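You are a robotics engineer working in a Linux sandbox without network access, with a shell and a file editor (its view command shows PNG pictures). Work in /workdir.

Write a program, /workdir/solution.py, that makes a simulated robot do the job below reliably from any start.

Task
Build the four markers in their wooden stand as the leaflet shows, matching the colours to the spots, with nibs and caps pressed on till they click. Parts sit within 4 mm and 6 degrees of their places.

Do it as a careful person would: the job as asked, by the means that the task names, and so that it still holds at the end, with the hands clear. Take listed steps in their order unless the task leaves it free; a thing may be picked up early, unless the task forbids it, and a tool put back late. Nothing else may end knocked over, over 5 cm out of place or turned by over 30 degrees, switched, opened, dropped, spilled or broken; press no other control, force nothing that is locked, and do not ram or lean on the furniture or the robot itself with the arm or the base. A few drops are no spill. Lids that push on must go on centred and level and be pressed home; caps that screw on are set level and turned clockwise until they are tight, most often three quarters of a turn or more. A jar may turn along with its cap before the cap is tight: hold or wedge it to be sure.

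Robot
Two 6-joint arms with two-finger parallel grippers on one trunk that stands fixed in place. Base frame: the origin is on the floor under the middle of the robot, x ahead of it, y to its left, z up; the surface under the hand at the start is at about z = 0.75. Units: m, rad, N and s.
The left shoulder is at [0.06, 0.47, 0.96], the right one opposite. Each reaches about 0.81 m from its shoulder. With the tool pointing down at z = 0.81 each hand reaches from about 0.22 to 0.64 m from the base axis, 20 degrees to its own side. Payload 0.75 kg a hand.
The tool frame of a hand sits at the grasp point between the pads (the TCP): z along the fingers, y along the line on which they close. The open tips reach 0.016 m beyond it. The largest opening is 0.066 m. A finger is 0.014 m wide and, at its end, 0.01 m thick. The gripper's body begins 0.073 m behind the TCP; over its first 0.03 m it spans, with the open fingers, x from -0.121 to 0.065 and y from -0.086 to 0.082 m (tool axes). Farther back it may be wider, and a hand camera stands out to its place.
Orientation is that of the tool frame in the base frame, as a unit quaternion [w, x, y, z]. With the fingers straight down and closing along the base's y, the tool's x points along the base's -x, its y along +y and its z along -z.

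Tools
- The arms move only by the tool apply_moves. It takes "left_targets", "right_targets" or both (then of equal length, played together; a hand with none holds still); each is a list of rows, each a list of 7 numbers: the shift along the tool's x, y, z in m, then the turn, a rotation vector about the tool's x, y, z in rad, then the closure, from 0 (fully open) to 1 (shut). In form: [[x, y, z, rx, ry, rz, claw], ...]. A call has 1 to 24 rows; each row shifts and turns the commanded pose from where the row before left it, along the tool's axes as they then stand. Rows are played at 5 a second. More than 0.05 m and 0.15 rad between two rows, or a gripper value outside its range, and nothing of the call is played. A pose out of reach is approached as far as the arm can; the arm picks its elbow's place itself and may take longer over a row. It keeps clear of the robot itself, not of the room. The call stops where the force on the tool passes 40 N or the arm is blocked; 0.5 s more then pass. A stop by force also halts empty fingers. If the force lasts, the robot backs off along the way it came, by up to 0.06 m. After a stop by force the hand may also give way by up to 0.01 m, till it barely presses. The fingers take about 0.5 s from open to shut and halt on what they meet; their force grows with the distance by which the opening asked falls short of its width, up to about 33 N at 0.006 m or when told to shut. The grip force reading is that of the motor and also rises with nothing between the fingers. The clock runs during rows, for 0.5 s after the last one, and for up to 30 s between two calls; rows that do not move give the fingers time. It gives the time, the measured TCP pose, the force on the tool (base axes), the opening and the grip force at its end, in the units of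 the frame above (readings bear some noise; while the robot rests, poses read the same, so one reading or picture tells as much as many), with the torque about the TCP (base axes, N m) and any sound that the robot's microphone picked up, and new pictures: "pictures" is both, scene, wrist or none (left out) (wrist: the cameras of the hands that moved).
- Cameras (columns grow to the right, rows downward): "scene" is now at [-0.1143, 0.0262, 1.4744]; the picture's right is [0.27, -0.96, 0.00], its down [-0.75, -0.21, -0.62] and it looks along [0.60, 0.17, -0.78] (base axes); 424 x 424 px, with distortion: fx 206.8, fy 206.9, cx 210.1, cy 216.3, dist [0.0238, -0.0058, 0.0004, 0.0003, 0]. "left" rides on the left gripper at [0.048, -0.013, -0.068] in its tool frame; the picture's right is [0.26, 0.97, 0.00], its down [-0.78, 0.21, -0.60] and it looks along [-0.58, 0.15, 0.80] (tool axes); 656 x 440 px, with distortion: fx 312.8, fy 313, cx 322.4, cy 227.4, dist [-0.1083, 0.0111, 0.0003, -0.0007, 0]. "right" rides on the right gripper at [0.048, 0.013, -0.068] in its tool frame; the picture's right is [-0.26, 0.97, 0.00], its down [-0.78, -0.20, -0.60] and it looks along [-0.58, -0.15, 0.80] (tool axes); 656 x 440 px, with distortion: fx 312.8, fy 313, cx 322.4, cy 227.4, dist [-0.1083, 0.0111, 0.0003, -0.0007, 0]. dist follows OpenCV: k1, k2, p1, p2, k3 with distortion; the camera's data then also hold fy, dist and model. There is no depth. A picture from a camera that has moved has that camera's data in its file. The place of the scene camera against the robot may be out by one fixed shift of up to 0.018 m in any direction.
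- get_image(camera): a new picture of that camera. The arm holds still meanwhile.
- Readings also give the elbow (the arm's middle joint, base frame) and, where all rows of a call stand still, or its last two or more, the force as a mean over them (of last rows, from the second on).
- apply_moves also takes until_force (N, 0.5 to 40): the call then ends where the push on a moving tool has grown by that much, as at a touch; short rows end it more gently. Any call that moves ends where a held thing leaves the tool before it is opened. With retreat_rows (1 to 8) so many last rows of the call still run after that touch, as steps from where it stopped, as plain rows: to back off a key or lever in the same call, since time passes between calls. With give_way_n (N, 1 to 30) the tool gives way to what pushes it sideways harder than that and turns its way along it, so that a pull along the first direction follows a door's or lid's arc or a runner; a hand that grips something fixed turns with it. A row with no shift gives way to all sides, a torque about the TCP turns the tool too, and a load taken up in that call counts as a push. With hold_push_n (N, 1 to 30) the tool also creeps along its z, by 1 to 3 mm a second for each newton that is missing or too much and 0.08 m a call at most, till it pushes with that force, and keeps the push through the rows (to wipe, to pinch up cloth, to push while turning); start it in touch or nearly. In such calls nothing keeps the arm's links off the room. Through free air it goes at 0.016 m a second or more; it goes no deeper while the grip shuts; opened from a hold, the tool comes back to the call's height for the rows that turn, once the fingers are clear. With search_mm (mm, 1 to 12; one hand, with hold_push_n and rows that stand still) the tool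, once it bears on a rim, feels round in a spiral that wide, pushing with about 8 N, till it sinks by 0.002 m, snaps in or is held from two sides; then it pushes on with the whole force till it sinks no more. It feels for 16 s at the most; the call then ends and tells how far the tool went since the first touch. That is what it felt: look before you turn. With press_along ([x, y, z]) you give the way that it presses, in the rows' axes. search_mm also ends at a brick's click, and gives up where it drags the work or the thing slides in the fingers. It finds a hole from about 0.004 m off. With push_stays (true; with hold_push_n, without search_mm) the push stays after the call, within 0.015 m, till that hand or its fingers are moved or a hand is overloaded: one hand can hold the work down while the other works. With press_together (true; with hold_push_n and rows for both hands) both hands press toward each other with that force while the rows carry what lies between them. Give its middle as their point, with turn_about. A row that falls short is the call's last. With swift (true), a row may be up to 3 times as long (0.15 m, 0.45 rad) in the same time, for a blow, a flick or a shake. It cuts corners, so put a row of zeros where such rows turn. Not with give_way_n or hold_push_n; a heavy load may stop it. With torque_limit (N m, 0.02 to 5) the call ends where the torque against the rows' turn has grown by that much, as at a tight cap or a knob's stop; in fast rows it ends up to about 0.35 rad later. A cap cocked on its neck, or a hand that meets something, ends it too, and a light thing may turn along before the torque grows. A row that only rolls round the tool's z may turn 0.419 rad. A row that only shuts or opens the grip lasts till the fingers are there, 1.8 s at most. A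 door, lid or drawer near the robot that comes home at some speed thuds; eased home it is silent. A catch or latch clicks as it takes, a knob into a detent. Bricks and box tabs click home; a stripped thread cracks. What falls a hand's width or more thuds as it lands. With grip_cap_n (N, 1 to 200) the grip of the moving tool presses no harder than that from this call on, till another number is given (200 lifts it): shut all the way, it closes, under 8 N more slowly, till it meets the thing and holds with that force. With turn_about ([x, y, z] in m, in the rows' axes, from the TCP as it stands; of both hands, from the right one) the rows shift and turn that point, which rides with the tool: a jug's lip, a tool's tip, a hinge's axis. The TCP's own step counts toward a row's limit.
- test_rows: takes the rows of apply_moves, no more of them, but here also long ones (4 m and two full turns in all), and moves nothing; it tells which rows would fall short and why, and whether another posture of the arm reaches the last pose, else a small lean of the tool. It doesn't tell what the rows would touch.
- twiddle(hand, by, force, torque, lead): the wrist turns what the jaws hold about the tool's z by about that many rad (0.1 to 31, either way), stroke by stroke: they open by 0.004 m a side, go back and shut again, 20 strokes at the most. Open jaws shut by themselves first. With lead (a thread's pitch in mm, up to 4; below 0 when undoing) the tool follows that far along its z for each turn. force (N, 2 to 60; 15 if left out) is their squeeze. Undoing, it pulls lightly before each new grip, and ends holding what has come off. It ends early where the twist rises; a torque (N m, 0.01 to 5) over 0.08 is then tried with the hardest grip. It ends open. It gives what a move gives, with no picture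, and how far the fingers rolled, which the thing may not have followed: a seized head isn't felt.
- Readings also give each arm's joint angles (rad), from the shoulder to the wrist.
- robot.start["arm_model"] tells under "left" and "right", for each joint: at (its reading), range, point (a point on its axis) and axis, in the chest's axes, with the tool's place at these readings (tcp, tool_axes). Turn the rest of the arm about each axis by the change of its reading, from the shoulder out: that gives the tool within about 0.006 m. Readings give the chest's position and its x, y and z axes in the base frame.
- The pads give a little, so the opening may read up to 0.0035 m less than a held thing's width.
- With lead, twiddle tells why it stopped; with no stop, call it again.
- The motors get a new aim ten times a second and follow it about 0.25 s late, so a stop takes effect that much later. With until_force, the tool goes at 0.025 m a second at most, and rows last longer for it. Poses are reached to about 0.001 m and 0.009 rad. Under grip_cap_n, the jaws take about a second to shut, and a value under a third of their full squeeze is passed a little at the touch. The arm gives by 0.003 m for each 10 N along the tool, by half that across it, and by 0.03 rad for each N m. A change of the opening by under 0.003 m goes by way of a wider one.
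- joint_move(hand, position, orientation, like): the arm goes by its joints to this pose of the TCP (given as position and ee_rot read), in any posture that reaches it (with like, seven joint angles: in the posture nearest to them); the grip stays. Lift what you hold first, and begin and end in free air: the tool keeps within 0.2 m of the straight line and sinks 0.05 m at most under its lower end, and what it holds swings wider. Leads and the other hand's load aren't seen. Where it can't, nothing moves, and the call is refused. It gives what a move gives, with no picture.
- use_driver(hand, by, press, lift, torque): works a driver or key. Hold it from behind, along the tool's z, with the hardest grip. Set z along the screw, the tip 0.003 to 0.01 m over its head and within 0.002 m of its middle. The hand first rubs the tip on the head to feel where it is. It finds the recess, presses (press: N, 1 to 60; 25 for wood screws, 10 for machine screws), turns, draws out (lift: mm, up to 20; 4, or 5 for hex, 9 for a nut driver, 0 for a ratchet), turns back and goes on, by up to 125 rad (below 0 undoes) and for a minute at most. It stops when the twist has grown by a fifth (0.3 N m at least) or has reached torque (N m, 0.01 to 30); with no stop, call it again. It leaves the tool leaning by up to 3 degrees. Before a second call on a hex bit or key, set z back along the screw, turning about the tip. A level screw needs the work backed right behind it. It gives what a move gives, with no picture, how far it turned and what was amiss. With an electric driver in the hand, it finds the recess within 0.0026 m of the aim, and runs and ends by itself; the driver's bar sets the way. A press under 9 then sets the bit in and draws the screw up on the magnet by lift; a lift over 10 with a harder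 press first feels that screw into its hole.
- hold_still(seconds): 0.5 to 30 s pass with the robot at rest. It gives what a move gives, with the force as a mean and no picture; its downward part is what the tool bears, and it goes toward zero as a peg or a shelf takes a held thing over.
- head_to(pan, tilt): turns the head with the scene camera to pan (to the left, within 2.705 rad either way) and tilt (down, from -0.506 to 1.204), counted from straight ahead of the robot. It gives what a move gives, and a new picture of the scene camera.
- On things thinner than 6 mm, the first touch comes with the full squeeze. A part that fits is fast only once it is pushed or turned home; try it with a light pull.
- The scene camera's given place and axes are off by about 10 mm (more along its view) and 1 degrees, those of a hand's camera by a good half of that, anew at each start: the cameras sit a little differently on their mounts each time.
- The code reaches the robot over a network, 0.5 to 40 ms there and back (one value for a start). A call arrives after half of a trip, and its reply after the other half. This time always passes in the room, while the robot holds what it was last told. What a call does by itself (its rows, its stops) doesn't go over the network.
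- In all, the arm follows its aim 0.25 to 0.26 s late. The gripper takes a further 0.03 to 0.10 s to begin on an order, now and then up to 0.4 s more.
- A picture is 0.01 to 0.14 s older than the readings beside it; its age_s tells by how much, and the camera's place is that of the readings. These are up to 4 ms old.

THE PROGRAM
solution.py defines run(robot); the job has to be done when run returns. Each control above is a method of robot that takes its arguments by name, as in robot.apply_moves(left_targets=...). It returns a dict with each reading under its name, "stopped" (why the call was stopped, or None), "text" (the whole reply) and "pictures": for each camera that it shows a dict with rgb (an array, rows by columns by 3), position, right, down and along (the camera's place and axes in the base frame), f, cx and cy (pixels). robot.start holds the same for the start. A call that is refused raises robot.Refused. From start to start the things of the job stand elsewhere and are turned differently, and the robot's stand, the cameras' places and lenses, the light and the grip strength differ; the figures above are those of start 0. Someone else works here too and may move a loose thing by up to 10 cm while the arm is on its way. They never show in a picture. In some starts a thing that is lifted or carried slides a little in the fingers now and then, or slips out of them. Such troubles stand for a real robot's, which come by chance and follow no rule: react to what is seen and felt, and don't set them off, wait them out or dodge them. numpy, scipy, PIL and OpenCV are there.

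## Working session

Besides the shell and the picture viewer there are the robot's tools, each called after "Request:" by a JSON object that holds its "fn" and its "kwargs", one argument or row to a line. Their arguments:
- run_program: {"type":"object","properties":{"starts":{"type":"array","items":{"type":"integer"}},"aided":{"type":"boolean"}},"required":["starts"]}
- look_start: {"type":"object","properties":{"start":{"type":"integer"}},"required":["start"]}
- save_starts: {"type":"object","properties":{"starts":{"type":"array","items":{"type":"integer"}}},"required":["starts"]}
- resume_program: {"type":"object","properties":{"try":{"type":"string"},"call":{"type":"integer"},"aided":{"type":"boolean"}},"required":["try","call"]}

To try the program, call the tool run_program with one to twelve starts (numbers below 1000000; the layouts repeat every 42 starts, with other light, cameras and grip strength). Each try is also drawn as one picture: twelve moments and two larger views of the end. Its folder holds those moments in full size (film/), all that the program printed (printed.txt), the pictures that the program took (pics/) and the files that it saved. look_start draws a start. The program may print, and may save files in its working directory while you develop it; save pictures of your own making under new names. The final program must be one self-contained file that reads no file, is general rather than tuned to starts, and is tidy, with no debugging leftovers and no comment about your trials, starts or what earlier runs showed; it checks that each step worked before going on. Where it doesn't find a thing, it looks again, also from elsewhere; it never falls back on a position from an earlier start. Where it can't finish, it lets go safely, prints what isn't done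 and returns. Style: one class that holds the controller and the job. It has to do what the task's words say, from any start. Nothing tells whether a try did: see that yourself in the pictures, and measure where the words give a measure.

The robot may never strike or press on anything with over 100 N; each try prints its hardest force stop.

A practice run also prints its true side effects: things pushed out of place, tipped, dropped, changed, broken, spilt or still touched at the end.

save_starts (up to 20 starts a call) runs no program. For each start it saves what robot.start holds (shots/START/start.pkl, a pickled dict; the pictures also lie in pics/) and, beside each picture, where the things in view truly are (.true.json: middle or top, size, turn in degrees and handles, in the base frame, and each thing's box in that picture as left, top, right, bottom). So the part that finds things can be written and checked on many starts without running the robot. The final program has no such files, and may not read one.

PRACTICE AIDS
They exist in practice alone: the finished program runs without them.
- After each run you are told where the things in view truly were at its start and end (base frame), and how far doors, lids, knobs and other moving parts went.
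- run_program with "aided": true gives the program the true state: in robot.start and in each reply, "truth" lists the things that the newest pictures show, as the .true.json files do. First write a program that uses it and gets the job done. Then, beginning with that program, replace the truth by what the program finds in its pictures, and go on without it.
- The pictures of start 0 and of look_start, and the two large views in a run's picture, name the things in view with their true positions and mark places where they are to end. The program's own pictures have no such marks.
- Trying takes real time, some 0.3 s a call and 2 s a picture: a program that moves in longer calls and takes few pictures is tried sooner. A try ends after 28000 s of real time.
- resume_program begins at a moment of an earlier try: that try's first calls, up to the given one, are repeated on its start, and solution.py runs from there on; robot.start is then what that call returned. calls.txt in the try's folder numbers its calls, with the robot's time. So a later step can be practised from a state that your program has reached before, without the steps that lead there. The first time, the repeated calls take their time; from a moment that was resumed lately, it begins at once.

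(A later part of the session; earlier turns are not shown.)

View /tmp/m1.png

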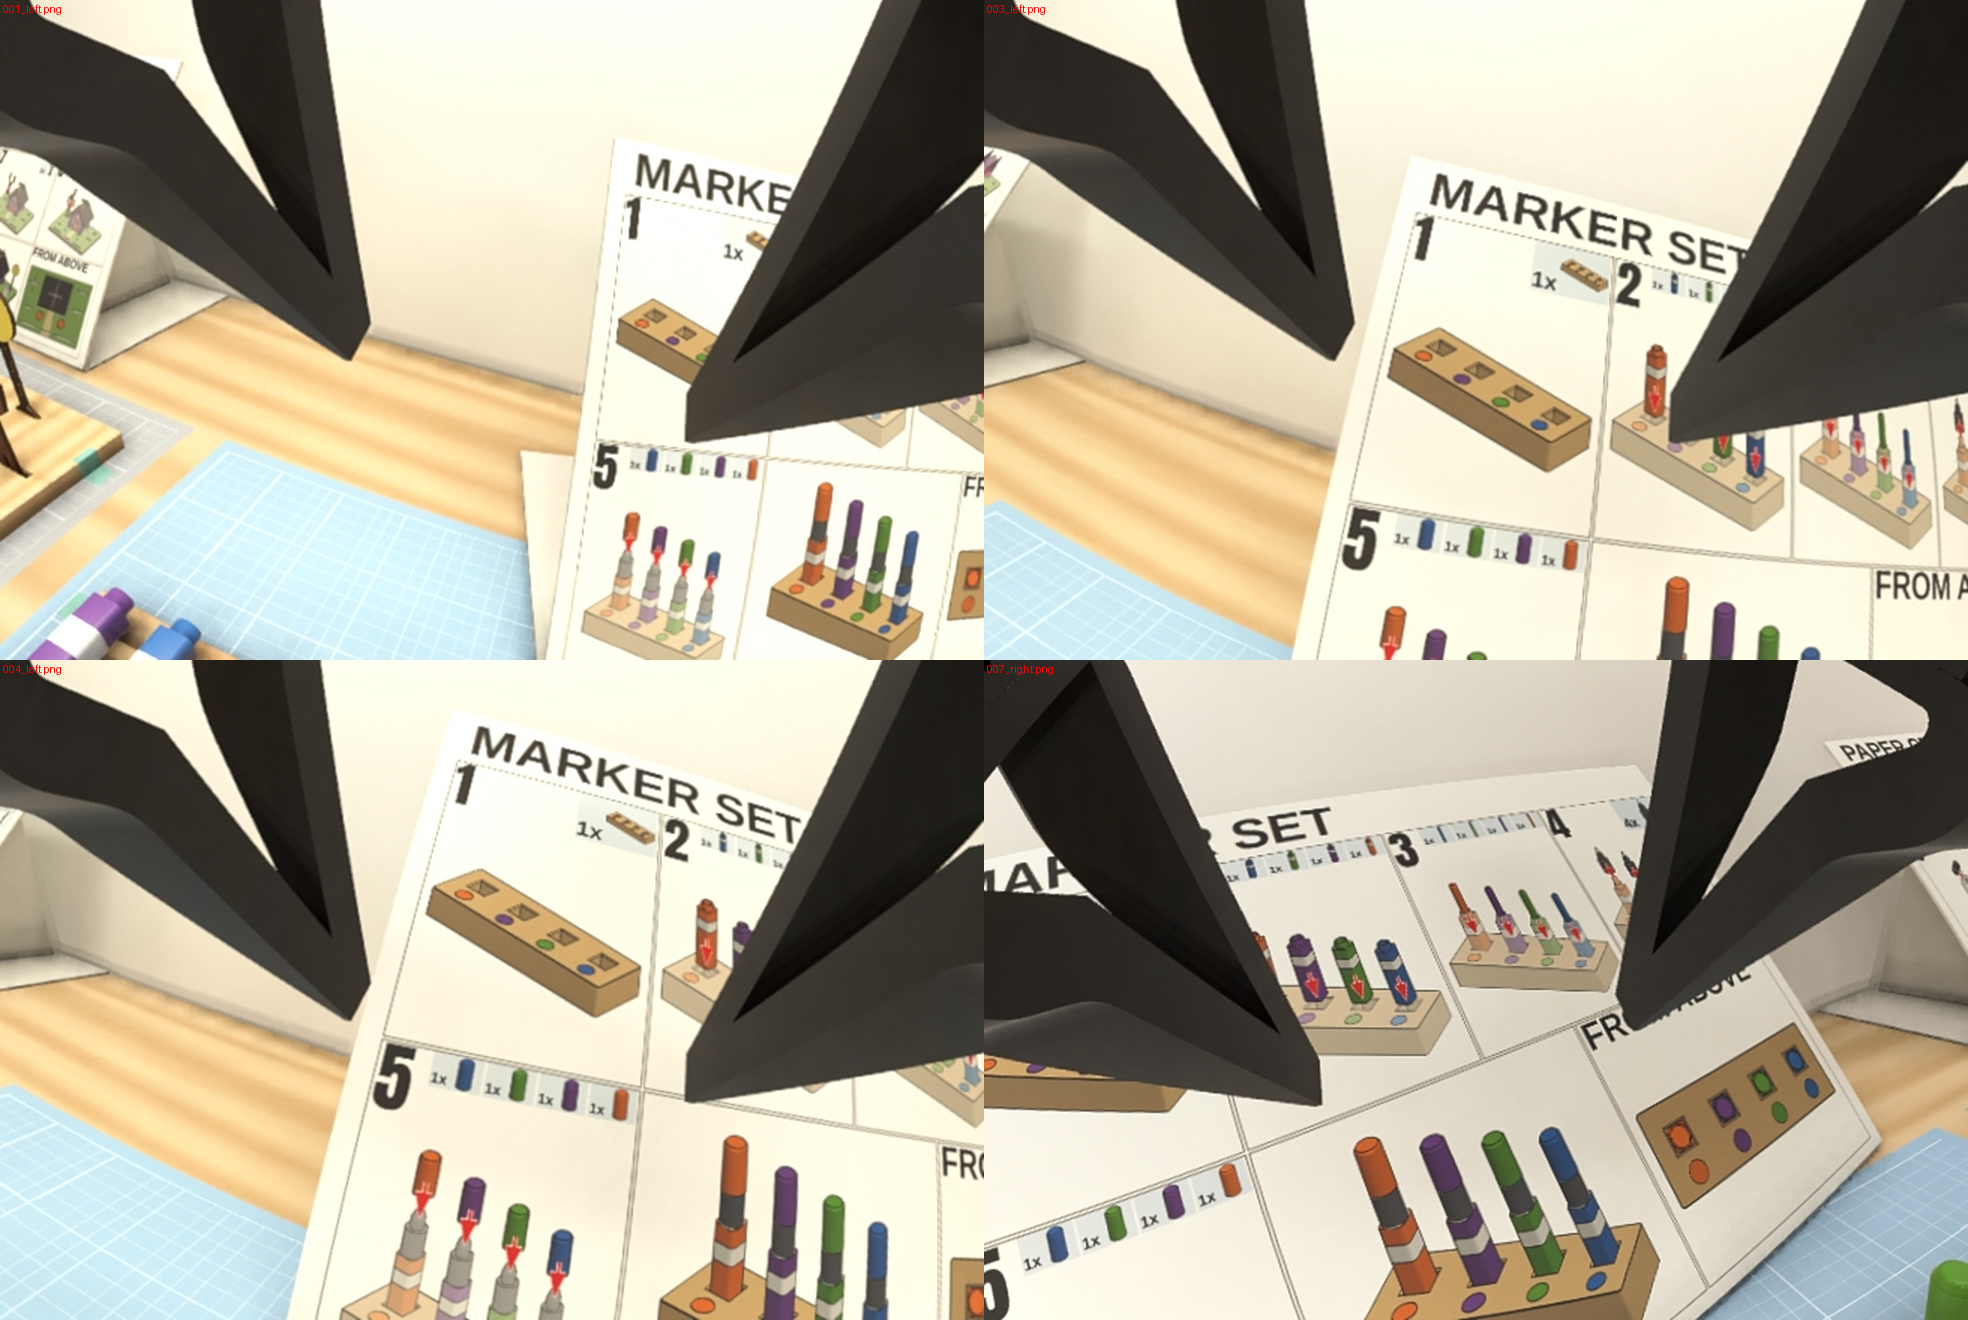

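View /tmp/m2.png

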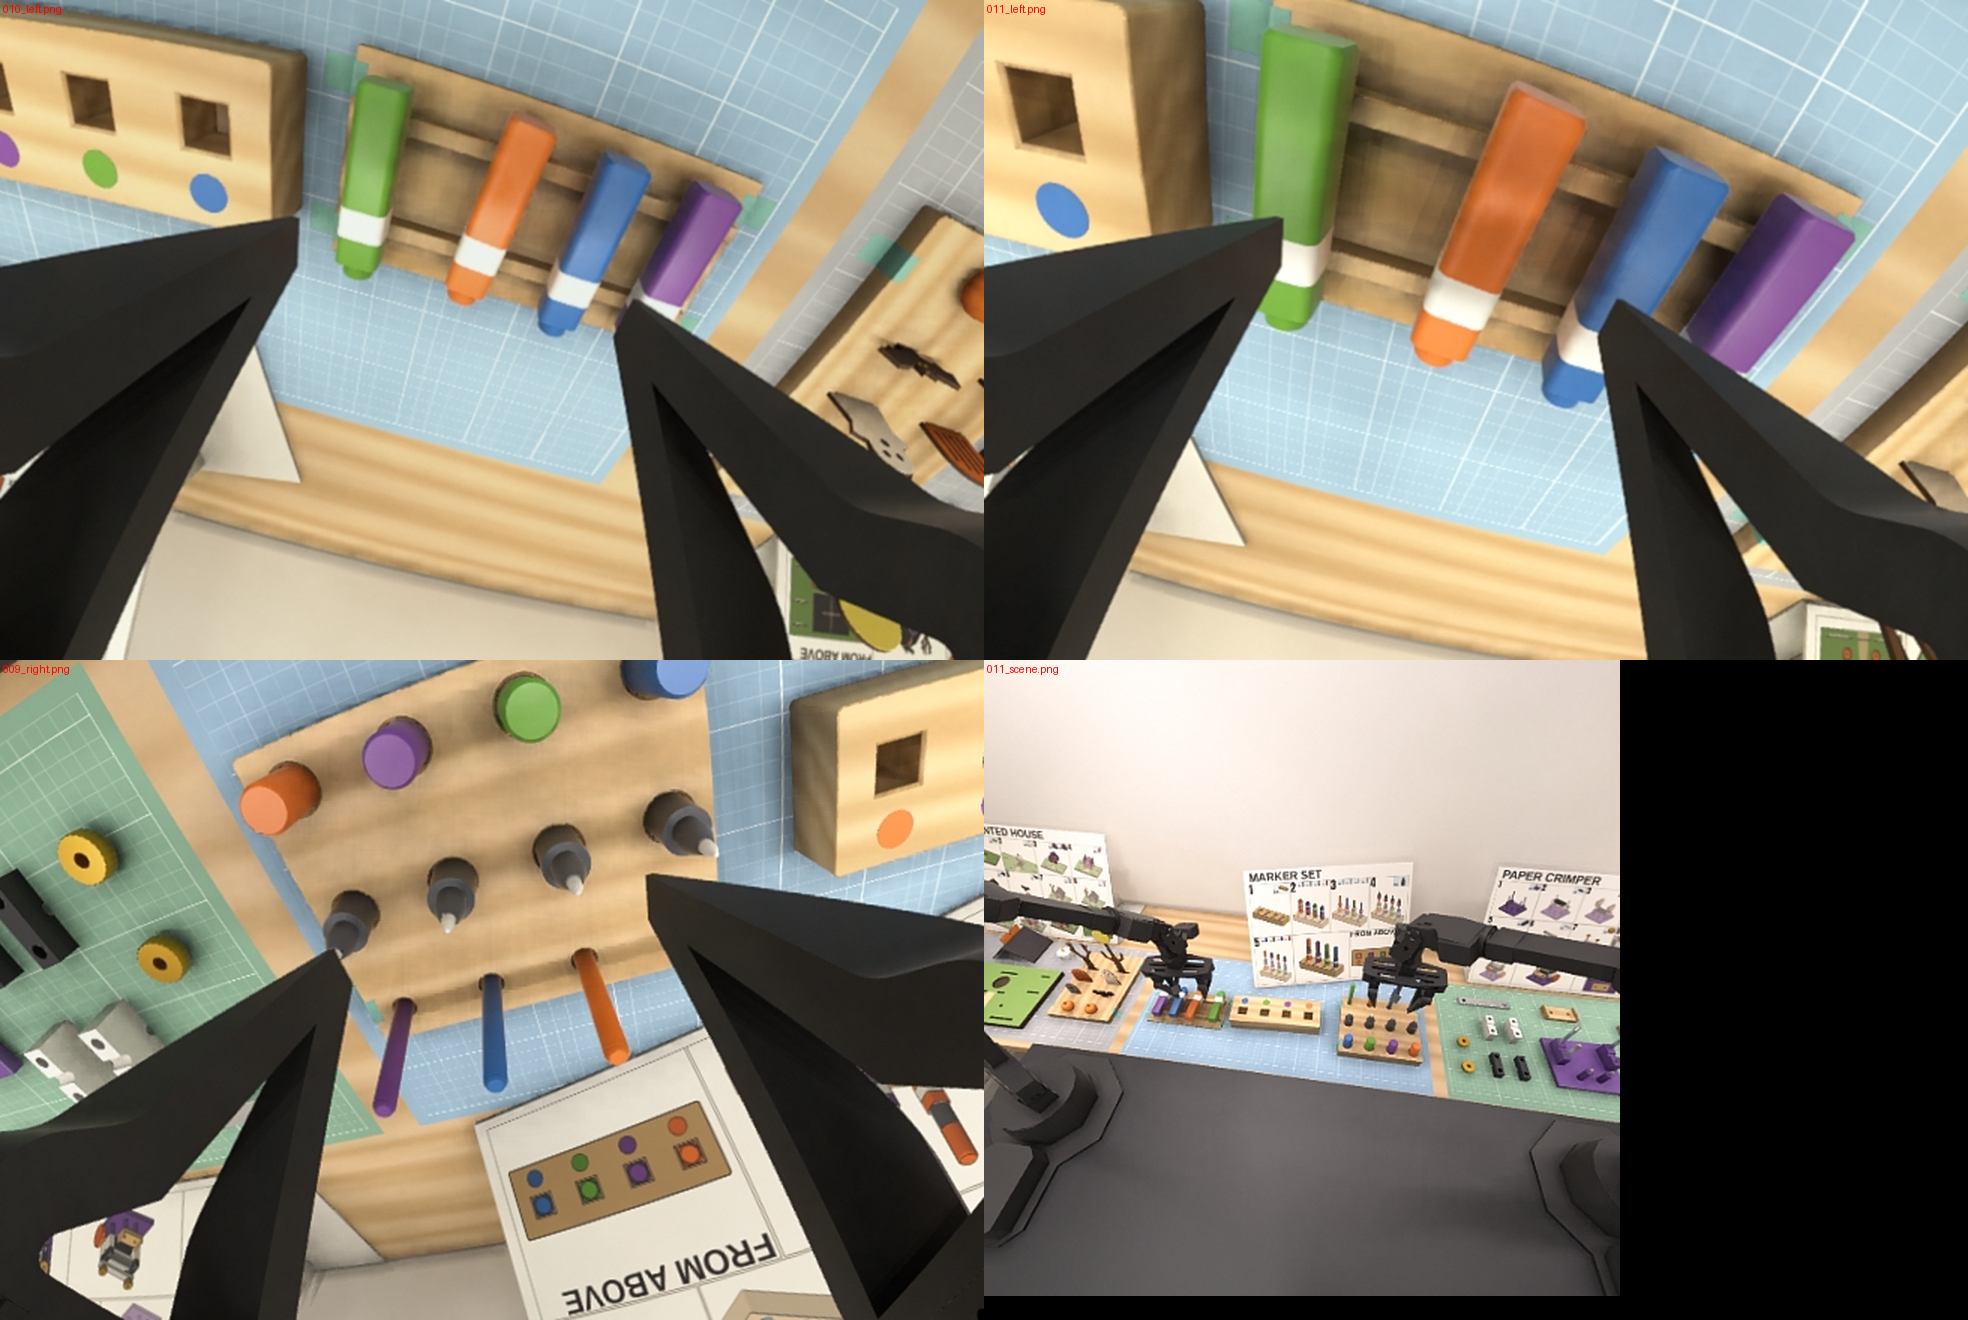

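```bash
cd /workdir; cat > lay2.py <<'E'
import json,pickle,numpy as np
from scipy.spatial.transform import Rotation as Rot
np.set_printoptions(precision=3,suppress=True,linewidth=200)
def q2R(q): return Rot.from_quat([q[1],q[2],q[3],q[0]]).as_matrix()
LAY={}
for s in range(42):
    d=pickle.load(open(f'shots/{s}/start.pkl','rb'))
    T=json.load(open(f'shots/{s}/pics/000_scene.true.json'))['things']
    st=[t for t in T if 'stand' in t['name']][0]
    LAY[s]=T
    a=np.radians(st['yaw']); u=np.array([np.cos(a),np.sin(a)])
    holes=[np.array(st['centre'][:2])+k*u for k in(-.075,-.025,.025,.075)]
    L=np.array([.06,.47]);R=np.array([.06,-.47])
    parts=[np.array(t['centre'][:2]) for t in T if 'cart' in t['name'] or 'cap' in t['name']]
    bar=[np.array(t['centre'][:2]) for t in T if 'barrel' in t['name']]
    f=lambda P,S:'%.2f-%.2f'%(min(np.linalg.norm(p-S) for p in P),max(np.linalg.norm(p-S) for p in P))
    p=d['pictures']['left'];Rt=q2R(d['left_ee_rot'])
    print(s,len(T),'hL',f(holes,L),'hR',f(holes,R),'pL',f(parts,L),'pR',f(parts,R),'bL',f(bar,L),'|',Rt.T@(p['position']-d['left_position']),Rt.T@p['along'],p['f'],p['dist'][:2],p['rgb'].shape[:2],d['pictures']['scene']['f'],d['pictures']['scene']['rgb'].shape[0],d['pictures']['scene']['position'].round(2))
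pickle.dump(LAY,open('lay.pkl','wb'))
E
python3 lay2.py
```

```text
0 16 hL 0.44-0.59 hR 0.73-0.74 pL 0.63-0.78 pR 0.46-0.65 bL 0.40-0.43 | [ 0.048 -0.014 -0.067] [-0.575  0.156  0.803] 312.8 [-0.108  0.011] (440, 656) 206.8 424 [-0.11  0.03  1.47]
1 16 hL 0.36-0.45 hR 0.70-0.79 pL 0.51-0.65 pR 0.41-0.60 bL 0.25-0.27 | [ 0.047 -0.011 -0.068] [-0.577  0.151  0.803] 312.8 [-0.108  0.011] (440, 656) 189.1 424 [-0.12  0.04  1.47]
2 16 hL 0.50-0.64 hR 0.70-0.76 pL 0.63-0.78 pR 0.46-0.65 bL 0.40-0.43 | [ 0.049 -0.011 -0.069] [-0.577  0.152  0.803] 312.8 [-0.108  0.011] (440, 656) 213.5 424 [-0.1   0.02  1.49]
3 16 hL 0.48-0.52 hR 0.56-0.71 pL 0.67-0.81 pR 0.32-0.51 bL 0.32-0.39 | [ 0.049 -0.011 -0.068] [-0.578  0.154  0.802] 312.8 [-0.108  0.011] (440, 656) 169.4 424 [-0.1   0.02  1.49]
4 16 hL 0.40-0.52 hR 0.60-0.73 pL 0.62-0.76 pR 0.36-0.55 bL 0.31-0.36 | [ 0.047 -0.012 -0.068] [-0.577  0.152  0.803] 312.8 [-0.108  0.011] (440, 656) 222.7 424 [-0.11  0.01  1.48]
5 16 hL 0.47-0.48 hR 0.59-0.73 pL 0.62-0.76 pR 0.36-0.55 bL 0.30-0.35 | [ 0.047 -0.013 -0.067] [-0.575  0.154  0.803] 312.8 [-0.108  0.011] (440, 656) 196.3 424 [-0.12  0.01  1.47]
6 16 hL 0.56-0.70 hR 0.72-0.79 pL 0.69-0.85 pR 0.47-0.66 bL 0.45-0.49 | [ 0.046 -0.013 -0.068] [-0.576  0.155  0.802] 312.8 [-0.108  0.011] (440, 656) 169.4 424 [-0.12  0.03  1.47]
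7 16 hL 0.42-0.55 hR 0.62-0.62 pL 0.65-0.79 pR 0.29-0.48 bL 0.27-0.34 | [ 0.045 -0.013 -0.068] [-0.576  0.154  0.803] 312.8 [-0.108  0.011] (440, 656) 207.6 424 [-0.13  0.01  1.46]
8 16 hL 0.39-0.49 hR 0.66-0.72 pL 0.58-0.72 pR 0.40-0.59 bL 0.30-0.33 | [ 0.044 -0.014 -0.068] [-0.576  0.156  0.802] 312.8 [-0.108  0.011] (440, 656) 221.4 424 [-0.13  0.01  1.46]
9 16 hL 0.45-0.49 hR 0.64-0.76 pL 0.58-0.72 pR 0.40-0.59 bL 0.30-0.33 | [ 0.046 -0.014 -0.069] [-0.575  0.154  0.804] 312.8 [-0.108  0.011] (440, 656) 195.3 424 [-0.12  0.03  1.46]
10 16 hL 0.49-0.52 hR 0.53-0.67 pL 0.65-0.79 pR 0.29-0.48 bL 0.27-0.35 | [ 0.047 -0.011 -0.068] [-0.578  0.154  0.802] 312.8 [-0.108  0.011] (440, 656) 172.7 424 [-0.13  0.01  1.46]
11 16 hL 0.48-0.60 hR 0.60-0.65 pL 0.62-0.76 pR 0.36-0.55 bL 0.30-0.36 | [ 0.045 -0.013 -0.068] [-0.575  0.156  0.803] 312.8 [-0.108  0.011] (440, 656) 209.3 424 [-0.12  0.01  1.47]
12 16 hL 0.54-0.65 hR 0.61-0.73 pL 0.67-0.81 pR 0.32-0.51 bL 0.31-0.39 | [ 0.048 -0.014 -0.067] [-0.578  0.154  0.801] 312.8 [-0.108  0.011] (440, 656) 199.4 424 [-0.1  -0.    1.48]
13 16 hL 0.46-0.60 hR 0.69-0.70 pL 0.64-0.79 pR 0.39-0.58 bL 0.36-0.41 | [ 0.047 -0.011 -0.069] [-0.576  0.155  0.803] 312.8 [-0.108  0.011] (440, 656) 215.4 424 [-0.1   0.01  1.49]
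14 16 hL 0.54-0.57 hR 0.71-0.86 pL 0.63-0.78 pR 0.46-0.65 bL 0.40-0.43 | [ 0.047 -0.013 -0.069] [-0.577  0.153  0.803] 312.8 [-0.108  0.011] (440, 656) 171.1 424 [-0.1   0.02  1.49]
15 16 hL 0.30-0.38 hR 0.66-0.81 pL 0.53-0.68 pR 0.44-0.63 bL 0.30-0.31 | [ 0.046 -0.014 -0.069] [-0.575  0.152  0.804] 312.8 [-0.108  0.011] (440, 656) 173.4 424 [-0.14  0.03  1.45]
16 16 hL 0.48-0.50 hR 0.60-0.75 pL 0.62-0.76 pR 0.36-0.55 bL 0.31-0.36 | [ 0.047 -0.011 -0.067] [-0.574  0.153  0.804] 312.8 [-0.108  0.011] (440, 656) 216.1 424 [-0.11  0.02  1.48]
17 16 hL 0.49-0.64 hR 0.62-0.65 pL 0.69-0.83 pR 0.36-0.55 bL 0.36-0.42 | [ 0.048 -0.011 -0.067] [-0.576  0.156  0.802] 312.8 [-0.108  0.011] (440, 656) 200.2 424 [-0.11  0.02  1.48]
18 16 hL 0.36-0.50 hR 0.65-0.76 pL 0.58-0.72 pR 0.40-0.59 bL 0.30-0.34 | [ 0.047 -0.014 -0.069] [-0.577  0.151  0.803] 312.8 [-0.108  0.011] (440, 656) 192.5 424 [-0.12  0.01  1.46]
19 16 hL 0.46-0.52 hR 0.58-0.68 pL 0.62-0.76 pR 0.36-0.55 bL 0.30-0.36 | [ 0.048 -0.014 -0.069] [-0.578  0.155  0.802] 312.8 [-0.108  0.011] (440, 656) 163.2 424 [-0.12  0.03  1.47]
20 16 hL 0.56-0.70 hR 0.63-0.68 pL 0.73-0.88 pR 0.33-0.52 bL 0.38-0.45 | [ 0.048 -0.015 -0.069] [-0.576  0.153  0.803] 312.8 [-0.108  0.011] (440, 656) 215.1 424 [-0.12 -0.    1.46]
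21 16 hL 0.44-0.57 hR 0.64-0.73 pL 0.62-0.76 pR 0.36-0.55 bL 0.30-0.36 | [ 0.049 -0.013 -0.068] [-0.575  0.153  0.803] 312.8 [-0.108  0.011] (440, 656) 210.1 424 [-0.12  0.01  1.46]
22 16 hL 0.45-0.60 hR 0.76-0.77 pL 0.63-0.78 pR 0.46-0.65 bL 0.40-0.43 | [ 0.046 -0.013 -0.067] [-0.576  0.151  0.803] 312.8 [-0.108  0.011] (440, 656) 173.1 424 [-0.12  0.02  1.46]
23 16 hL 0.61-0.64 hR 0.55-0.70 pL 0.73-0.88 pR 0.33-0.52 bL 0.38-0.46 | [ 0.048 -0.011 -0.068] [-0.576  0.154  0.803] 312.8 [-0.108  0.011] (440, 656) 187.0 424 [-0.1  -0.01  1.5 ]
24 16 hL 0.47-0.60 hR 0.69-0.75 pL 0.71-0.86 pR 0.40-0.59 bL 0.41-0.47 | [ 0.047 -0.012 -0.067] [-0.575  0.149  0.804] 312.8 [-0.108  0.011] (440, 656) 178.7 424 [-0.13  0.    1.46]
25 16 hL 0.41-0.50 hR 0.63-0.70 pL 0.61-0.74 pR 0.33-0.52 bL 0.26-0.32 | [ 0.048 -0.014 -0.07 ] [-0.577  0.154  0.803] 312.8 [-0.108  0.011] (440, 656) 188.8 424 [-0.12  0.02  1.47]
26 16 hL 0.56-0.70 hR 0.69-0.73 pL 0.74-0.89 pR 0.45-0.63 bL 0.46-0.52 | [ 0.048 -0.013 -0.068] [-0.577  0.154  0.802] 312.8 [-0.108  0.011] (440, 656) 187.8 424 [-0.09  0.01  1.5 ]
27 16 hL 0.43-0.55 hR 0.73-0.82 pL 0.67-0.82 pR 0.43-0.62 bL 0.40-0.44 | [ 0.046 -0.012 -0.068] [-0.575  0.153  0.804] 312.8 [-0.108  0.011] (440, 656) 198.3 424 [-0.12  0.02  1.46]
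28 16 hL 0.53-0.59 hR 0.59-0.71 pL 0.69-0.83 pR 0.36-0.55 bL 0.36-0.43 | [ 0.048 -0.011 -0.068] [-0.576  0.152  0.803] 312.8 [-0.108  0.011] (440, 656) 222.2 424 [-0.11  0.    1.48]
29 16 hL 0.52-0.55 hR 0.53-0.65 pL 0.72-0.85 pR 0.29-0.48 bL 0.34-0.42 | [ 0.046 -0.014 -0.069] [-0.576  0.154  0.803] 312.8 [-0.108  0.011] (440, 656) 166.8 424 [-0.1  -0.01  1.49]
30 16 hL 0.46-0.59 hR 0.56-0.68 pL 0.67-0.81 pR 0.32-0.51 bL 0.32-0.39 | [ 0.047 -0.011 -0.07 ] [-0.576  0.151  0.803] 312.8 [-0.108  0.011] (440, 656) 203.8 424 [-0.13  0.    1.46]
31 16 hL 0.39-0.53 hR 0.66-0.67 pL 0.62-0.76 pR 0.36-0.55 bL 0.31-0.36 | [ 0.047 -0.013 -0.069] [-0.576  0.152  0.803] 312.8 [-0.108  0.011] (440, 656) 221.5 424 [-0.11  0.01  1.48]
32 16 hL 0.50-0.52 hR 0.70-0.85 pL 0.63-0.78 pR 0.46-0.65 bL 0.39-0.42 | [ 0.045 -0.013 -0.069] [-0.577  0.154  0.802] 312.8 [-0.108  0.011] (440, 656) 186.3 424 [-0.11  0.02  1.47]
33 16 hL 0.39-0.49 hR 0.54-0.69 pL 0.62-0.76 pR 0.36-0.55 bL 0.31-0.35 | [ 0.046 -0.012 -0.07 ] [-0.576  0.152  0.803] 312.8 [-0.108  0.011] (440, 656) 204.7 424 [-0.11  0.01  1.47]
34 16 hL 0.38-0.51 hR 0.66-0.68 pL 0.67-0.81 pR 0.32-0.51 bL 0.32-0.39 | [ 0.049 -0.013 -0.069] [-0.578  0.154  0.801] 312.8 [-0.108  0.011] (440, 656) 160.4 424 [-0.13  0.    1.46]
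35 16 hL 0.33-0.46 hR 0.68-0.80 pL 0.53-0.68 pR 0.44-0.63 bL 0.30-0.32 | [ 0.048 -0.012 -0.069] [-0.577  0.151  0.803] 312.8 [-0.108  0.011] (440, 656) 173.0 424 [-0.14  0.01  1.45]
36 16 hL 0.38-0.52 hR 0.67-0.68 pL 0.58-0.72 pR 0.40-0.59 bL 0.30-0.33 | [ 0.048 -0.013 -0.068] [-0.576  0.151  0.804] 312.8 [-0.108  0.011] (440, 656) 218.2 424 [-0.13  0.02  1.45]
37 16 hL 0.51-0.63 hR 0.65-0.71 pL 0.71-0.86 pR 0.40-0.59 bL 0.41-0.47 | [ 0.047 -0.013 -0.07 ] [-0.579  0.154  0.801] 312.8 [-0.108  0.011] (440, 656) 178.1 424 [-0.12  0.01  1.46]
38 16 hL 0.62-0.77 hR 0.69-0.70 pL 0.78-0.93 pR 0.42-0.60 bL 0.47-0.54 | [ 0.048 -0.013 -0.068] [-0.578  0.153  0.802] 312.8 [-0.108  0.011] (440, 656) 173.7 424 [-0.09 -0.    1.5 ]
39 16 hL 0.56-0.69 hR 0.75-0.82 pL 0.69-0.85 pR 0.47-0.66 bL 0.45-0.49 | [ 0.05  -0.011 -0.067] [-0.576  0.152  0.803] 312.8 [-0.108  0.011] (440, 656) 181.0 424 [-0.1   0.    1.49]
40 16 hL 0.44-0.58 hR 0.59-0.60 pL 0.67-0.81 pR 0.32-0.51 bL 0.31-0.39 | [ 0.048 -0.013 -0.067] [-0.579  0.151  0.801] 312.8 [-0.108  0.011] (440, 656) 166.7 424 [-0.11 -0.01  1.48]
41 16 hL 0.40-0.44 hR 0.68-0.83 pL 0.53-0.68 pR 0.44-0.63 bL 0.30-0.32 | [ 0.048 -0.013 -0.068] [-0.576  0.154  0.802] 312.8 [-0.108  0.011] (440, 656) 215.4 424 [-0.12  0.03  1.47]
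```

```bash
mkdir -p /workdir/dev; cd /workdir; cat > dev/base.py <<'E'
import numpy as np, time, os, sys, pickle
from scipy.spatial.transform import Rotation as Rot
np.set_printoptions(precision=4,suppress=True,linewidth=200)
def q2R(q): return Rot.from_quat([q[1],q[2],q[3],q[0]]).as_matrix()
def rv2R(v): return Rot.from_rotvec(v).as_matrix()
def R2rv(R): return Rot.from_matrix(R).as_rotvec()
def Rx(a): c,s=np.cos(a),np.sin(a); return np.array([[1,0,0],[0,c,-s],[0,s,c]])
def Ry(a): c,s=np.cos(a),np.sin(a); return np.array([[c,0,s],[0,1,0],[-s,0,c]])
def Rz(a): c,s=np.cos(a),np.sin(a); return np.array([[c,-s,0],[s,c,0],[0,0,1]])
DOWN=np.array([[-1,0,0],[0,1,0],[0,0,-1.]])
def ori(yaw=0,pitch=0): # pitch>0: fingers point forward
    return Rz(np.radians(yaw))@Ry(-np.radians(pitch))@DOWN
SH={'left':np.array([.06,.47,.96]),'right':np.array([.06,-.47,.96])}
SG={'left':np.array([-1,1,1,-1,1,-1]),'right':np.array([1,1,1,1,1,1])}
LT=0.1997
def fk(h,q,full=False):
    """q: six angles in the right arm's convention"""
    o=SH[h]; R0=Rz(q[0]); R1=R0@Ry(q[1]); e=o+R1@[.06,0,.3]
    R2=R1@Ry(q[2]); w=e+R2@[0,0,.3]; R3=R2@Rz(q[3]); R4=R3@Ry(q[4]); R5=R4@Rz(q[5])
    p=w+R5[:,2]*LT
    if not full: return p,R5
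    ax=np.array([[0,0,1],R0[:,1],R0[:,1],R2[:,2],R3[:,1],R4[:,2]]); pt=np.array([o,o,e,w,w,w])
    J=np.vstack([np.cross(ax,p-pt).T,ax.T])
    return p,R5,J,e,w
def ik(h,p,R,flip=False):
    w=np.array(p)-R[:,2]*LT-SH[h]; q0=np.arctan2(w[1],w[0]); r=np.hypot(w[0],w[1]); d=np.hypot(r,w[2])
    a=np.hypot(.06,.3); b=.3; c=(d*d-a*a-b*b)/(2*a*b)
    if abs(c)>1: return None
    el=np.arccos(c); sh=np.arctan2(r,w[2])-np.arctan2(b*np.sin(el),a+b*np.cos(el)); off=np.arctan2(.06,.3)
    q1=sh-off; q2=el+off
    M=(Rz(q0)@Ry(q1+q2)).T@R
    s=-1 if flip else 1
    q4=s*np.arccos(np.clip(M[2,2],-1,1)); q3=np.arctan2(s*M[1,2],s*M[0,2]); q5=np.arctan2(s*M[2,1],-s*M[2,0])
    return np.array([q0,q1,q2,q3,q4,q5])
def readq(h,m): return np.array(m[h+'_joint angles'])[[0,1,3,4,5,6]]*SG[h]
def readp(h,m): return np.array(m[h+'_position']),q2R(m[h+'_ee_rot'])
class A:
    def __init__(s,robot):
        s.r=robot; s.last=robot.start; s.log=[]
        s.cmd={h:readp(h,s.last) for h in('left','right')}
        s.claw={'left':0,'right':0}
    def rec(s,m,tag=None):
        s.last=m
        s.log.append(dict(m={k:v for k,v in m.items() if k not in('text',)},cmd=dict(s.cmd),tag=tag)); return m
    def go(s,h,p,R,pic=None,n=None,still=0,tag=None,**k):
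        p0,R0=s.cmd[h]; p=np.array(p,float)
        rv=R2rv(R0.T@R)
        n=n or int(max(1,np.ceil(np.linalg.norm(p-p0)/0.03),np.ceil(np.linalg.norm(rv)/0.12)))
        rows=[];Rc=R0
        for i in range(n):
            rows.append([*(Rc.T@(p-p0)/n),*(rv/n),s.claw[h]]); Rc=Rc@rv2R(rv/n)
        rows+=[[0,0,0,0,0,0,s.claw[h]]]*still; n=len(rows)
        for i in range(0,n,24):
            kw={h+'_targets':[[float(x) for x in r] for r in rows[i:i+24]]}
            if pic and i+24>=n: kw['pictures']=pic
            m=s.r.apply_moves(**kw,**k)
        s.cmd[h]=(p,R)
        return s.rec(m,tag)
    def hold(s,t,tag=None): return s.rec(s.r.hold_still(seconds=t),tag)
    def save(s): pickle.dump(s.log,open('log.pkl','wb'))
E
python3 - <<'E'
import sys; sys.path.insert(0,'/workdir/dev')
from base import *
for s in [0,1,2,3,9]:
    d=pickle.load(open(f'/workdir/shots/{s}/start.pkl','rb'))
    for h in SH:
        q=readq(h,d); p,R=fk(h,q); p2,R2=readp(h,d)
        print(h,(p-p2)*1000,np.degrees(R2rv(R@R2.T)),ik(h,p2,R2)-q)
print(fk('left',[0,0,np.pi/2,0,np.pi/2,0]))
E
```

```text
left [ 0.1029 -0.2584 -1.3773] [ 0.0803  0.0389 -0.0002] [ 0.0006 -0.0016 -0.0025 -0.0006  0.0027  0.0006]
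right [-0.5021 -0.3414 -0.1177] [-0.0519  0.0515  0.2305] [ 0.0008  0.0004 -0.001   0.0015  0.0003  0.0043]
left [0.8082 0.7163 0.0899] [-0.0159  0.099   0.0453] [-0.0039 -0.0023  0.0027  0.001  -0.0018 -0.0032]
right [-0.2862  0.7828  0.2141] [-0.0507  0.0943  0.0745] [-0.0009 -0.0053  0.0101 -0.0009 -0.0065  0.0002]
left [-0.8829 -0.3738  0.6999] [-0.0035  0.0881 -0.0569] [ 0.0017  0.0007  0.0014  0.001  -0.0033  0.0007]
right [-0.4367  0.9433 -1.5589] [-0.1618  0.0034  0.1151] [-0.0024 -0.0037  0.0005  0.0013  0.0008 -0.0003]
left [-0.7025  0.4029 -1.3276] [0.0885 0.12   0.0573] [ 0.0002  0.0002 -0.0048  0.0001  0.002   0.0012]
right [ 0.9336  0.3094 -0.2456] [-0.0141 -0.0418  0.0002] [ 0.0006 -0.0029  0.0033  0.0007  0.      0.0006]
left [ 0.9543 -0.7481  0.243 ] [0.1105 0.1571 0.0003] [-0.0011 -0.0064  0.0089  0.0008 -0.0057 -0.001 ]
right [-0.1798 -0.2861  0.0354] [-0.056  -0.0125  0.0575] [-0.0003  0.0009 -0.0015  0.0007 -0.0002  0.0008]
(array([0.42  , 0.47  , 1.0603]), array([[-1.,  0.,  0.],
       [ 0.,  1.,  0.],
       [-0.,  0., -1.]]))
```

```bash
cd /workdir; cat dev/base.py > solution.py; cat >> solution.py <<'E'
def run(robot):
    a=A(robot); h='left'
    q0=ik(h,[0.40,0.25,0.98],ori(-33,30))
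    a.go(h,*fk(h,q0),tag=('go',q0))
    for t in(.5,.5,1,2,4,8): a.hold(t,tag=('h',q0))
    for rep,st in enumerate([0.01,0.02]):
        for k in [1,2,3,4,5,6,5,4,3,2,1,0,-1,-2,-3,-4,-5,-6,-5,-4,-3,-2,-1,0]:
            q=q0+k*st*np.array([.5,.5,.5,1,1,1])
            a.go(h,*fk(h,q),tag=('s',q),still=2)
    for t in(.5,.5,1,2,4,8): a.hold(t,tag=('h',q))
    a.save()
E
```

```text
(no output)
```

Request:
{"fn": "run_program", "kwargs": {
  "starts": [4]
}}

```text
start 4: the program ran to its end; ended at 97 s after 61 calls; force stops 0; side effects: none; picture: runs/006_start4/film.png
truly, at the start (base frame, m): marker stand middle [0.363, 0.125, 0.768], turned 93.0 degrees; orange marker barrel middle [0.359, 0.33, 0.775], turned -95.0 degrees; orange ink cartridge middle [0.42, -0.105, 0.802], turned -90.0 degrees; purple marker barrel middle [0.361, 0.416, 0.775], turned -90.0 degrees; purple ink cartridge middle [0.42, -0.205, 0.802], turned -90.0 degrees; green marker barrel middle [0.362, 0.275, 0.775], turned -90.0 degrees; green ink cartridge middle [0.42, -0.055, 0.802], turned -90.0 degrees; blue marker barrel middle [0.362, 0.375, 0.775], turned -90.0 degrees; blue ink cartridge middle [0.42, -0.155, 0.802], turned -90.0 degrees; marker nib middle [0.36, -0.055, 0.797], turned -90.0 degrees; orange round cap middle [0.3, -0.205, 0.789], turned -90.0 degrees; marker nib middle [0.36, -0.105, 0.797], turned -90.0 degrees; purple round cap middle [0.3, -0.155, 0.789], turned -90.0 degrees; marker nib middle [0.36, -0.155, 0.797], turned -90.0 degrees; green round cap middle [0.3, -0.105, 0.789], turned -90.0 degrees; marker nib middle [0.36, -0.205, 0.797], turned -90.0 degrees
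truly, at the end (base frame, m): marker stand middle [0.363, 0.125, 0.768], turned 93.0 degrees; orange marker barrel middle [0.359, 0.33, 0.775], turned -95.0 degrees; orange ink cartridge middle [0.42, -0.105, 0.802], turned -90.0 degrees; purple marker barrel middle [0.361, 0.416, 0.775], turned -90.0 degrees; purple ink cartridge middle [0.42, -0.205, 0.802], turned -90.0 degrees; green marker barrel middle [0.362, 0.275, 0.775], turned -90.0 degrees; green ink cartridge middle [0.42, -0.055, 0.802], turned -90.0 degrees; blue marker barrel middle [0.362, 0.375, 0.775], turned -90.0 degrees; blue ink cartridge middle [0.42, -0.155, 0.802], turned -90.0 degrees; marker nib middle [0.36, -0.055, 0.797], turned -90.0 degrees; orange round cap middle [0.3, -0.205, 0.789], turned -90.0 degrees; marker nib middle [0.36, -0.105, 0.797], turned -90.0 degrees; purple round cap middle [0.3, -0.155, 0.789], turned -90.0 degrees; marker nib middle [0.36, -0.155, 0.797], turned -90.0 degrees; green round cap middle [0.3, -0.105, 0.789], turned -90.0 degrees; marker nib middle [0.36, -0.205, 0.797], turned -90.0 degrees
```

```bash
cd /workdir; python3 - <<'E'
import sys; sys.path.insert(0,'/workdir/dev')
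from base import *
np.set_printoptions(precision=1,suppress=True,linewidth=200)
L=pickle.load(open('runs/006_start4/log.pkl','rb')); h='left'
q0=L[0]['tag'][1]
for e in L:
    m=e['m']; q=readq(h,m); qc=e['tag'][1]; p,R,J,_,_=fk(h,q,True)
    W=np.r_[m[h+'_force'],m[h+'_ft_torque']]
    print(e['tag'][0],m['t'],'%5.0f'%((qc-q0)[5]*1000),'err',(q-qc)*1000,'perr',(readp(h,m)[0]-fk(h,qc)[0])*1000,'tau',np.round(J.T@W*10,1))
E
```

```text
go 2.2     0 err [ -5.2  13.9  -3.6 -10.2   9.8   1.7] perr [-3.7 -1.8 -6. ] tau [ -0.3   3.  -32.8   0.2 -19.    0.3]
h 3.2     0 err [ -0.2  13.9   0.4 -19.2   4.8   8.7] perr [-2.3 -1.3 -7.3] tau [ -5.1  -3.2 -38.1  -1.1 -19.3   0.5]
h 4.2     0 err [  1.8  13.9   2.4 -19.2   2.8   8.7] perr [-2.4 -1.1 -7.4] tau [ -4.9   2.3 -34.4  -1.1 -19.1   0.4]
h 5.8     0 err [  1.8  11.9   2.4 -19.2   2.8   8.7] perr [-2.6 -0.9 -7.5] tau [  0.1   7.5 -26.6   0.1 -16.   -0. ]
h 8.3     0 err [  1.8  11.9   3.4 -19.2   2.8   8.7] perr [-3.  -0.7 -6.6] tau [ -6.    0.2 -31.4  -1.7 -17.    0.3]
h 12.8     0 err [  1.8  10.9   5.4 -19.2   2.8   8.7] perr [-3.2 -0.3 -6.5] tau [ -1.7   2.2 -17.9  -0.3 -10.2   0.1]
h 21.4     0 err [  2.8   6.9   7.4 -14.2   1.8   6.7] perr [-2.7  1.1 -5.7] tau [  5.9   4.4 -17.    1.4 -10.6  -0.3]
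s 22.5    10 err [ -2.2   1.9   2.4 -17.2  -3.2   5.7] perr [-2.6 -1.7 -1.9] tau [ -1.   -3.1 -19.5  -1.4 -12.4  -0.6]
s 23.7    20 err [ -0.2  -3.1   0.4 -21.2  -6.2  13.7] perr [-0.6 -3.3  0.8] tau [ -4.3 -15.1 -24.5  -2.5 -11.4  -1. ]
s 24.8    30 err [ -3.2  -8.1  -2.6 -12.2  -0.2   3.7] perr [-1.  -3.1  4.5] tau [ -4.  -13.9 -18.2  -1.8  -7.4  -0.4]
s 26.0    40 err [  0.8 -11.1  -2.6 -21.2  -7.2  10.7] perr [ 0.4 -3.5  7.3] tau [ -1.6 -14.9 -17.4  -1.3  -7.5  -0.6]
s 27.1    50 err [  2.8 -11.1  -5.6 -24.2  -3.2  14.7] perr [ 0.7 -2.6  5.7] tau [ -3.4 -19.4 -19.4  -2.6  -7.1  -1.3]
s 28.3    60 err [  2.8  -9.1  -6.6 -21.2   0.8  15.7] perr [-0.1 -1.   5.1] tau [ -7.3 -22.4 -24.   -2.2  -7.1  -0.1]
s 29.4    50 err [  5.8  -4.1  -1.6 -17.2   5.8  16.7] perr [-0.7  1.7  1.1] tau [ 2.8 -4.6 -4.2  2.2  1.1  0.9]
s 30.6    40 err [  8.8   0.9   3.4 -17.2  10.8  17.7] perr [-0.1  4.4 -3.5] tau [ 5.9  8.9 15.8  2.3  8.7  0.3]
s 31.7    30 err [  5.8   5.9   4.4 -16.2   7.8  13.7] perr [-3.1  1.9 -5.6] tau [ 2.2 16.5 29.2  2.2 12.9  1.3]
s 32.8    20 err [  3.8  10.9   7.4 -16.2   3.8   7.7] perr [-3.   1.3 -7.9] tau [-0.9 15.   5.3  0.3  0.   0.3]
s 34.0    10 err [  3.8  15.9   7.4 -11.2   5.8   3.7] perr [-4.1  1.2 -9.2] tau [ 5.  23.8 22.4  1.4  7.7  0. ]
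s 35.1     0 err [  4.8  18.9   9.4 -12.2   1.8  13.7] perr [ -1.9   1.2 -10.7] tau [ 1.7 24.1 18.   1.5  5.1  0.8]
s 36.3   -10 err [  6.8  20.9   5.4 -23.2   5.8  18.7] perr [ -2.7   2.2 -11.9] tau [-1.8 27.5 23.   0.3  7.1  0.4]
s 37.4   -20 err [  5.8  18.9  10.4 -13.2   7.8  11.7] perr [ -2.6   2.9 -10.5] tau [ 2.7 24.4 21.7  1.6  7.4  0.4]
s 38.6   -30 err [  7.8  18.9   8.4 -20.2   6.8  16.7] perr [ -2.4   2.5 -13.4] tau [ 3.3 24.8 18.1  2.9  5.4  1.3]
s 39.7   -40 err [ 1.8 19.9  6.4 -7.2  4.8  1.7] perr [ -1.6   0.8 -11.8] tau [ 2.6 34.7 30.8  0.7  8.4 -0.3]
s 40.9   -50 err [  5.8  19.9   4.4 -16.2  12.8  11.7] perr [-2.9  2.8 -9.9] tau [ 0.9 30.4 27.7  1.2  9.2  0.2]
s 42.0   -60 err [  6.8  19.9   9.4 -13.2   0.8  11.7] perr [ -0.3   0.9 -11.4] tau [ 1.  24.7 19.2  2.2  6.5  1.2]
s 43.2   -50 err [  1.8  12.9   2.4 -20.2  -2.2  11.7] perr [ 0.  -1.4 -6.5] tau [-3.  11.3  1.7 -1.9 -3.4 -0.9]
s 44.3   -40 err [  5.8   7.9  -2.6 -26.2  -4.2  22.7] perr [ 0.5 -1.  -1.6] tau [  1.   -8.3 -30.9  -0.9 -17.3  -0.5]
s 46.3   -30 err [  2.8   2.9  -5.6 -13.2  13.8  10.7] perr [-1.6 -0.5 -1. ] tau [-8.4 15.1 32.8 -1.8 13.1  0.2]
s 47.5   -20 err [  4.8  -2.1 -10.6 -20.2  14.8  19.7] perr [-0.6  0.6  4.2] tau [-4.6  5.2  9.6 -1.6  2.7 -0.1]
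s 48.6   -10 err [  2.8  -7.1 -13.6 -18.2   5.8   9.7] perr [ 1.9 -2.1  7.7] tau [ -3.  -15.3 -21.9  -1.6 -10.1  -0.3]
s 49.8     0 err [  2.8  -9.1 -13.6 -19.2  13.8  13.7] perr [ 0.2 -1.6  7.4] tau [  2.3 -14.2 -15.2   0.3  -4.1  -0.3]
s 50.9    20 err [ -0.2  -8.1 -19.6 -16.2  12.8   2.7] perr [ 1.8 -3.8  9.8] tau [ -0.8 -15.6 -18.9  -1.2  -7.9  -0.8]
s 52.1    40 err [  0.8 -11.1 -17.6 -19.2  11.8   8.7] perr [ 1.2 -3.  10.4] tau [ -4.3 -18.2 -22.4  -1.9  -9.3  -0.5]
s 53.2    60 err [  4.8 -11.1 -17.6 -21.2  11.8  15.7] perr [ 2.9 -3.   7.7] tau [  2.  -18.9 -22.   -0.5  -8.6  -1.2]
s 54.4    80 err [  6.8 -14.1 -18.6 -24.2  11.8  22.7] perr [ 2.8 -3.1 10.4] tau [  0.7 -15.3 -15.5  -0.1  -5.4  -0.4]
s 55.5   100 err [  3.8 -13.1 -18.6 -23.2  14.8  11.7] perr [ 2.  -4.   9.8] tau [ -2.  -16.4 -19.2  -1.4  -7.4  -0.8]
s 56.7   120 err [  5.8 -13.1 -19.6 -27.2  12.8  17.7] perr [ 2.2 -4.3 10. ] tau [ -3.3 -17.4 -20.5  -1.5  -7.7  -0.7]
s 57.8   100 err [  6.8  -3.1  -9.6 -18.2  21.8  16.7] perr [-0.9  2.   2.9] tau [ 3.7  3.4  5.1  0.8  3.9 -0.4]
s 59.0    80 err [  9.8   6.9  -1.6 -19.2  20.8  21.7] perr [-3.5  3.2 -3.5] tau [-0.8 22.1 30.  -0.3 11.3  0.5]
s 60.1    60 err [ 11.8  13.9  -6.6 -21.2  28.8  22.7] perr [-1.4  2.3 -5.1] tau [ 5.9 27.  24.5  2.7  7.2  0.6]
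s 61.2    40 err [ 12.8  10.9  -0.6 -26.2  20.8  29.7] perr [-2.8  4.6 -6.6] tau [ 4.3 25.  21.   2.1  6.3  0.3]
s 62.4    20 err [ 10.8  13.9  -4.6 -20.2  24.8  21.7] perr [-1.5  2.4 -7.4] tau [ 1.5 27.8 24.8  1.6  7.8  0.9]
s 63.5     0 err [  8.8  15.9  -3.6 -21.2  20.8  17.7] perr [-1.3  1.9 -5.3] tau [-3.7 29.5 27.5 -0.7  7.8 -0. ]
s 64.7   -20 err [  7.8  18.9  -5.6 -15.2  19.8  13.7] perr [-0.6  2.9 -8.1] tau [ 5.2 27.9 24.9  1.5  7.7 -0.2]
s 65.8   -40 err [ 10.8  14.9   1.4 -19.2  20.8  24.7] perr [-0.6  4.1 -9.3] tau [-2.6 29.1 25.4  0.6  8.5  0.8]
s 67.0   -60 err [ 10.8  17.9  -4.6 -13.2  21.8  16.7] perr [ 1.1  3.3 -8.1] tau [ 2.8 28.3 23.8  2.7  8.   1.1]
s 68.1   -80 err [ 11.8  13.9   0.4 -19.2  18.8  22.7] perr [ 0.2  3.1 -7.6] tau [ 3.6 25.  20.8  2.9  7.1  1. ]
s 69.3  -100 err [ 12.8  16.9  -3.6 -25.2  26.8  26.7] perr [-0.5  3.2 -7.9] tau [ 1.1 28.5 25.2  1.5  8.8  0.2]
s 70.4  -120 err [ 12.8  15.9  -0.6 -19.2  18.8  18.7] perr [ 2.   3.1 -7.5] tau [ 2.8 33.7 29.9  2.4 10.2  0.6]
s 71.6  -100 err [  7.8   5.9 -12.6 -31.2  17.8  23.7] perr [ 0.3 -0.3  1.4] tau [ 0.8  8.2  1.4 -0.6 -2.8 -0.8]
s 72.7   -80 err [  0.8  -4.1 -22.6 -19.2  20.8   4.7] perr [ 1.4 -2.9  9.5] tau [ -3.  -14.1 -15.4  -2.1  -6.4  -0.7]
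s 73.8   -60 err [  3.8 -10.1 -18.6 -18.2  12.8  14.7] perr [ 2.2 -1.1 11. ] tau [ -1.6 -19.4 -24.9  -0.7  -9.8   0.2]
s 75.0   -40 err [  1.8 -10.1 -16.6 -21.2   8.8   8.7] perr [ 1.3 -2.4  9.3] tau [ -2.  -16.4 -21.6  -2.3  -9.5  -1. ]
s 76.1   -20 err [  2.8 -13.1 -19.6 -15.2  19.8  11.7] perr [ 0.6 -1.3 11.3] tau [  2.3 -15.9 -16.2  -0.4  -6.6  -0.7]
s 77.3     0 err [ -0.2 -10.1 -16.6 -15.2  13.8   1.7] perr [-1.1 -2.3  9.7] tau [ -1.6 -14.3 -15.5  -1.5  -6.7  -0.8]
h 78.3     0 err [ -0.2 -10.1 -16.6 -15.2  13.8   1.7] perr [-1.2 -2.1  9.3] tau [ -4.9 -12.5 -12.1  -2.5  -5.2  -0.8]
h 79.4     0 err [  1.8 -10.1 -16.6 -15.2  13.8   1.7] perr [ 2.2 -1.5  9.5] tau [ -3.4 -15.6 -17.5  -2.4  -7.   -1. ]
h 80.9     0 err [  1.8 -10.1 -15.6 -14.2  15.8   1.7] perr [ 2.  -1.3  9. ] tau [ -3.5 -14.1 -11.   -2.3  -3.7  -0.9]
h 83.4     0 err [  1.8 -10.1 -15.6 -14.2  15.8   1.7] perr [-0.7 -1.7  8.2] tau [ -2.6 -12.1  -6.   -1.9  -0.9  -0.6]
h 88.0     0 err [  1.8  -9.1 -13.6 -14.2  15.8   3.7] perr [-1.  -1.   7.2] tau [ -5.5 -10.2  -1.4  -2.9   1.3  -1. ]
h 96.5     0 err [  2.8  -9.1 -11.6 -14.2  15.8   3.7] perr [ 0.5 -1.1  6.8] tau [-7.5 -5.6  0.  -2.7  1.3 -0.3]
```

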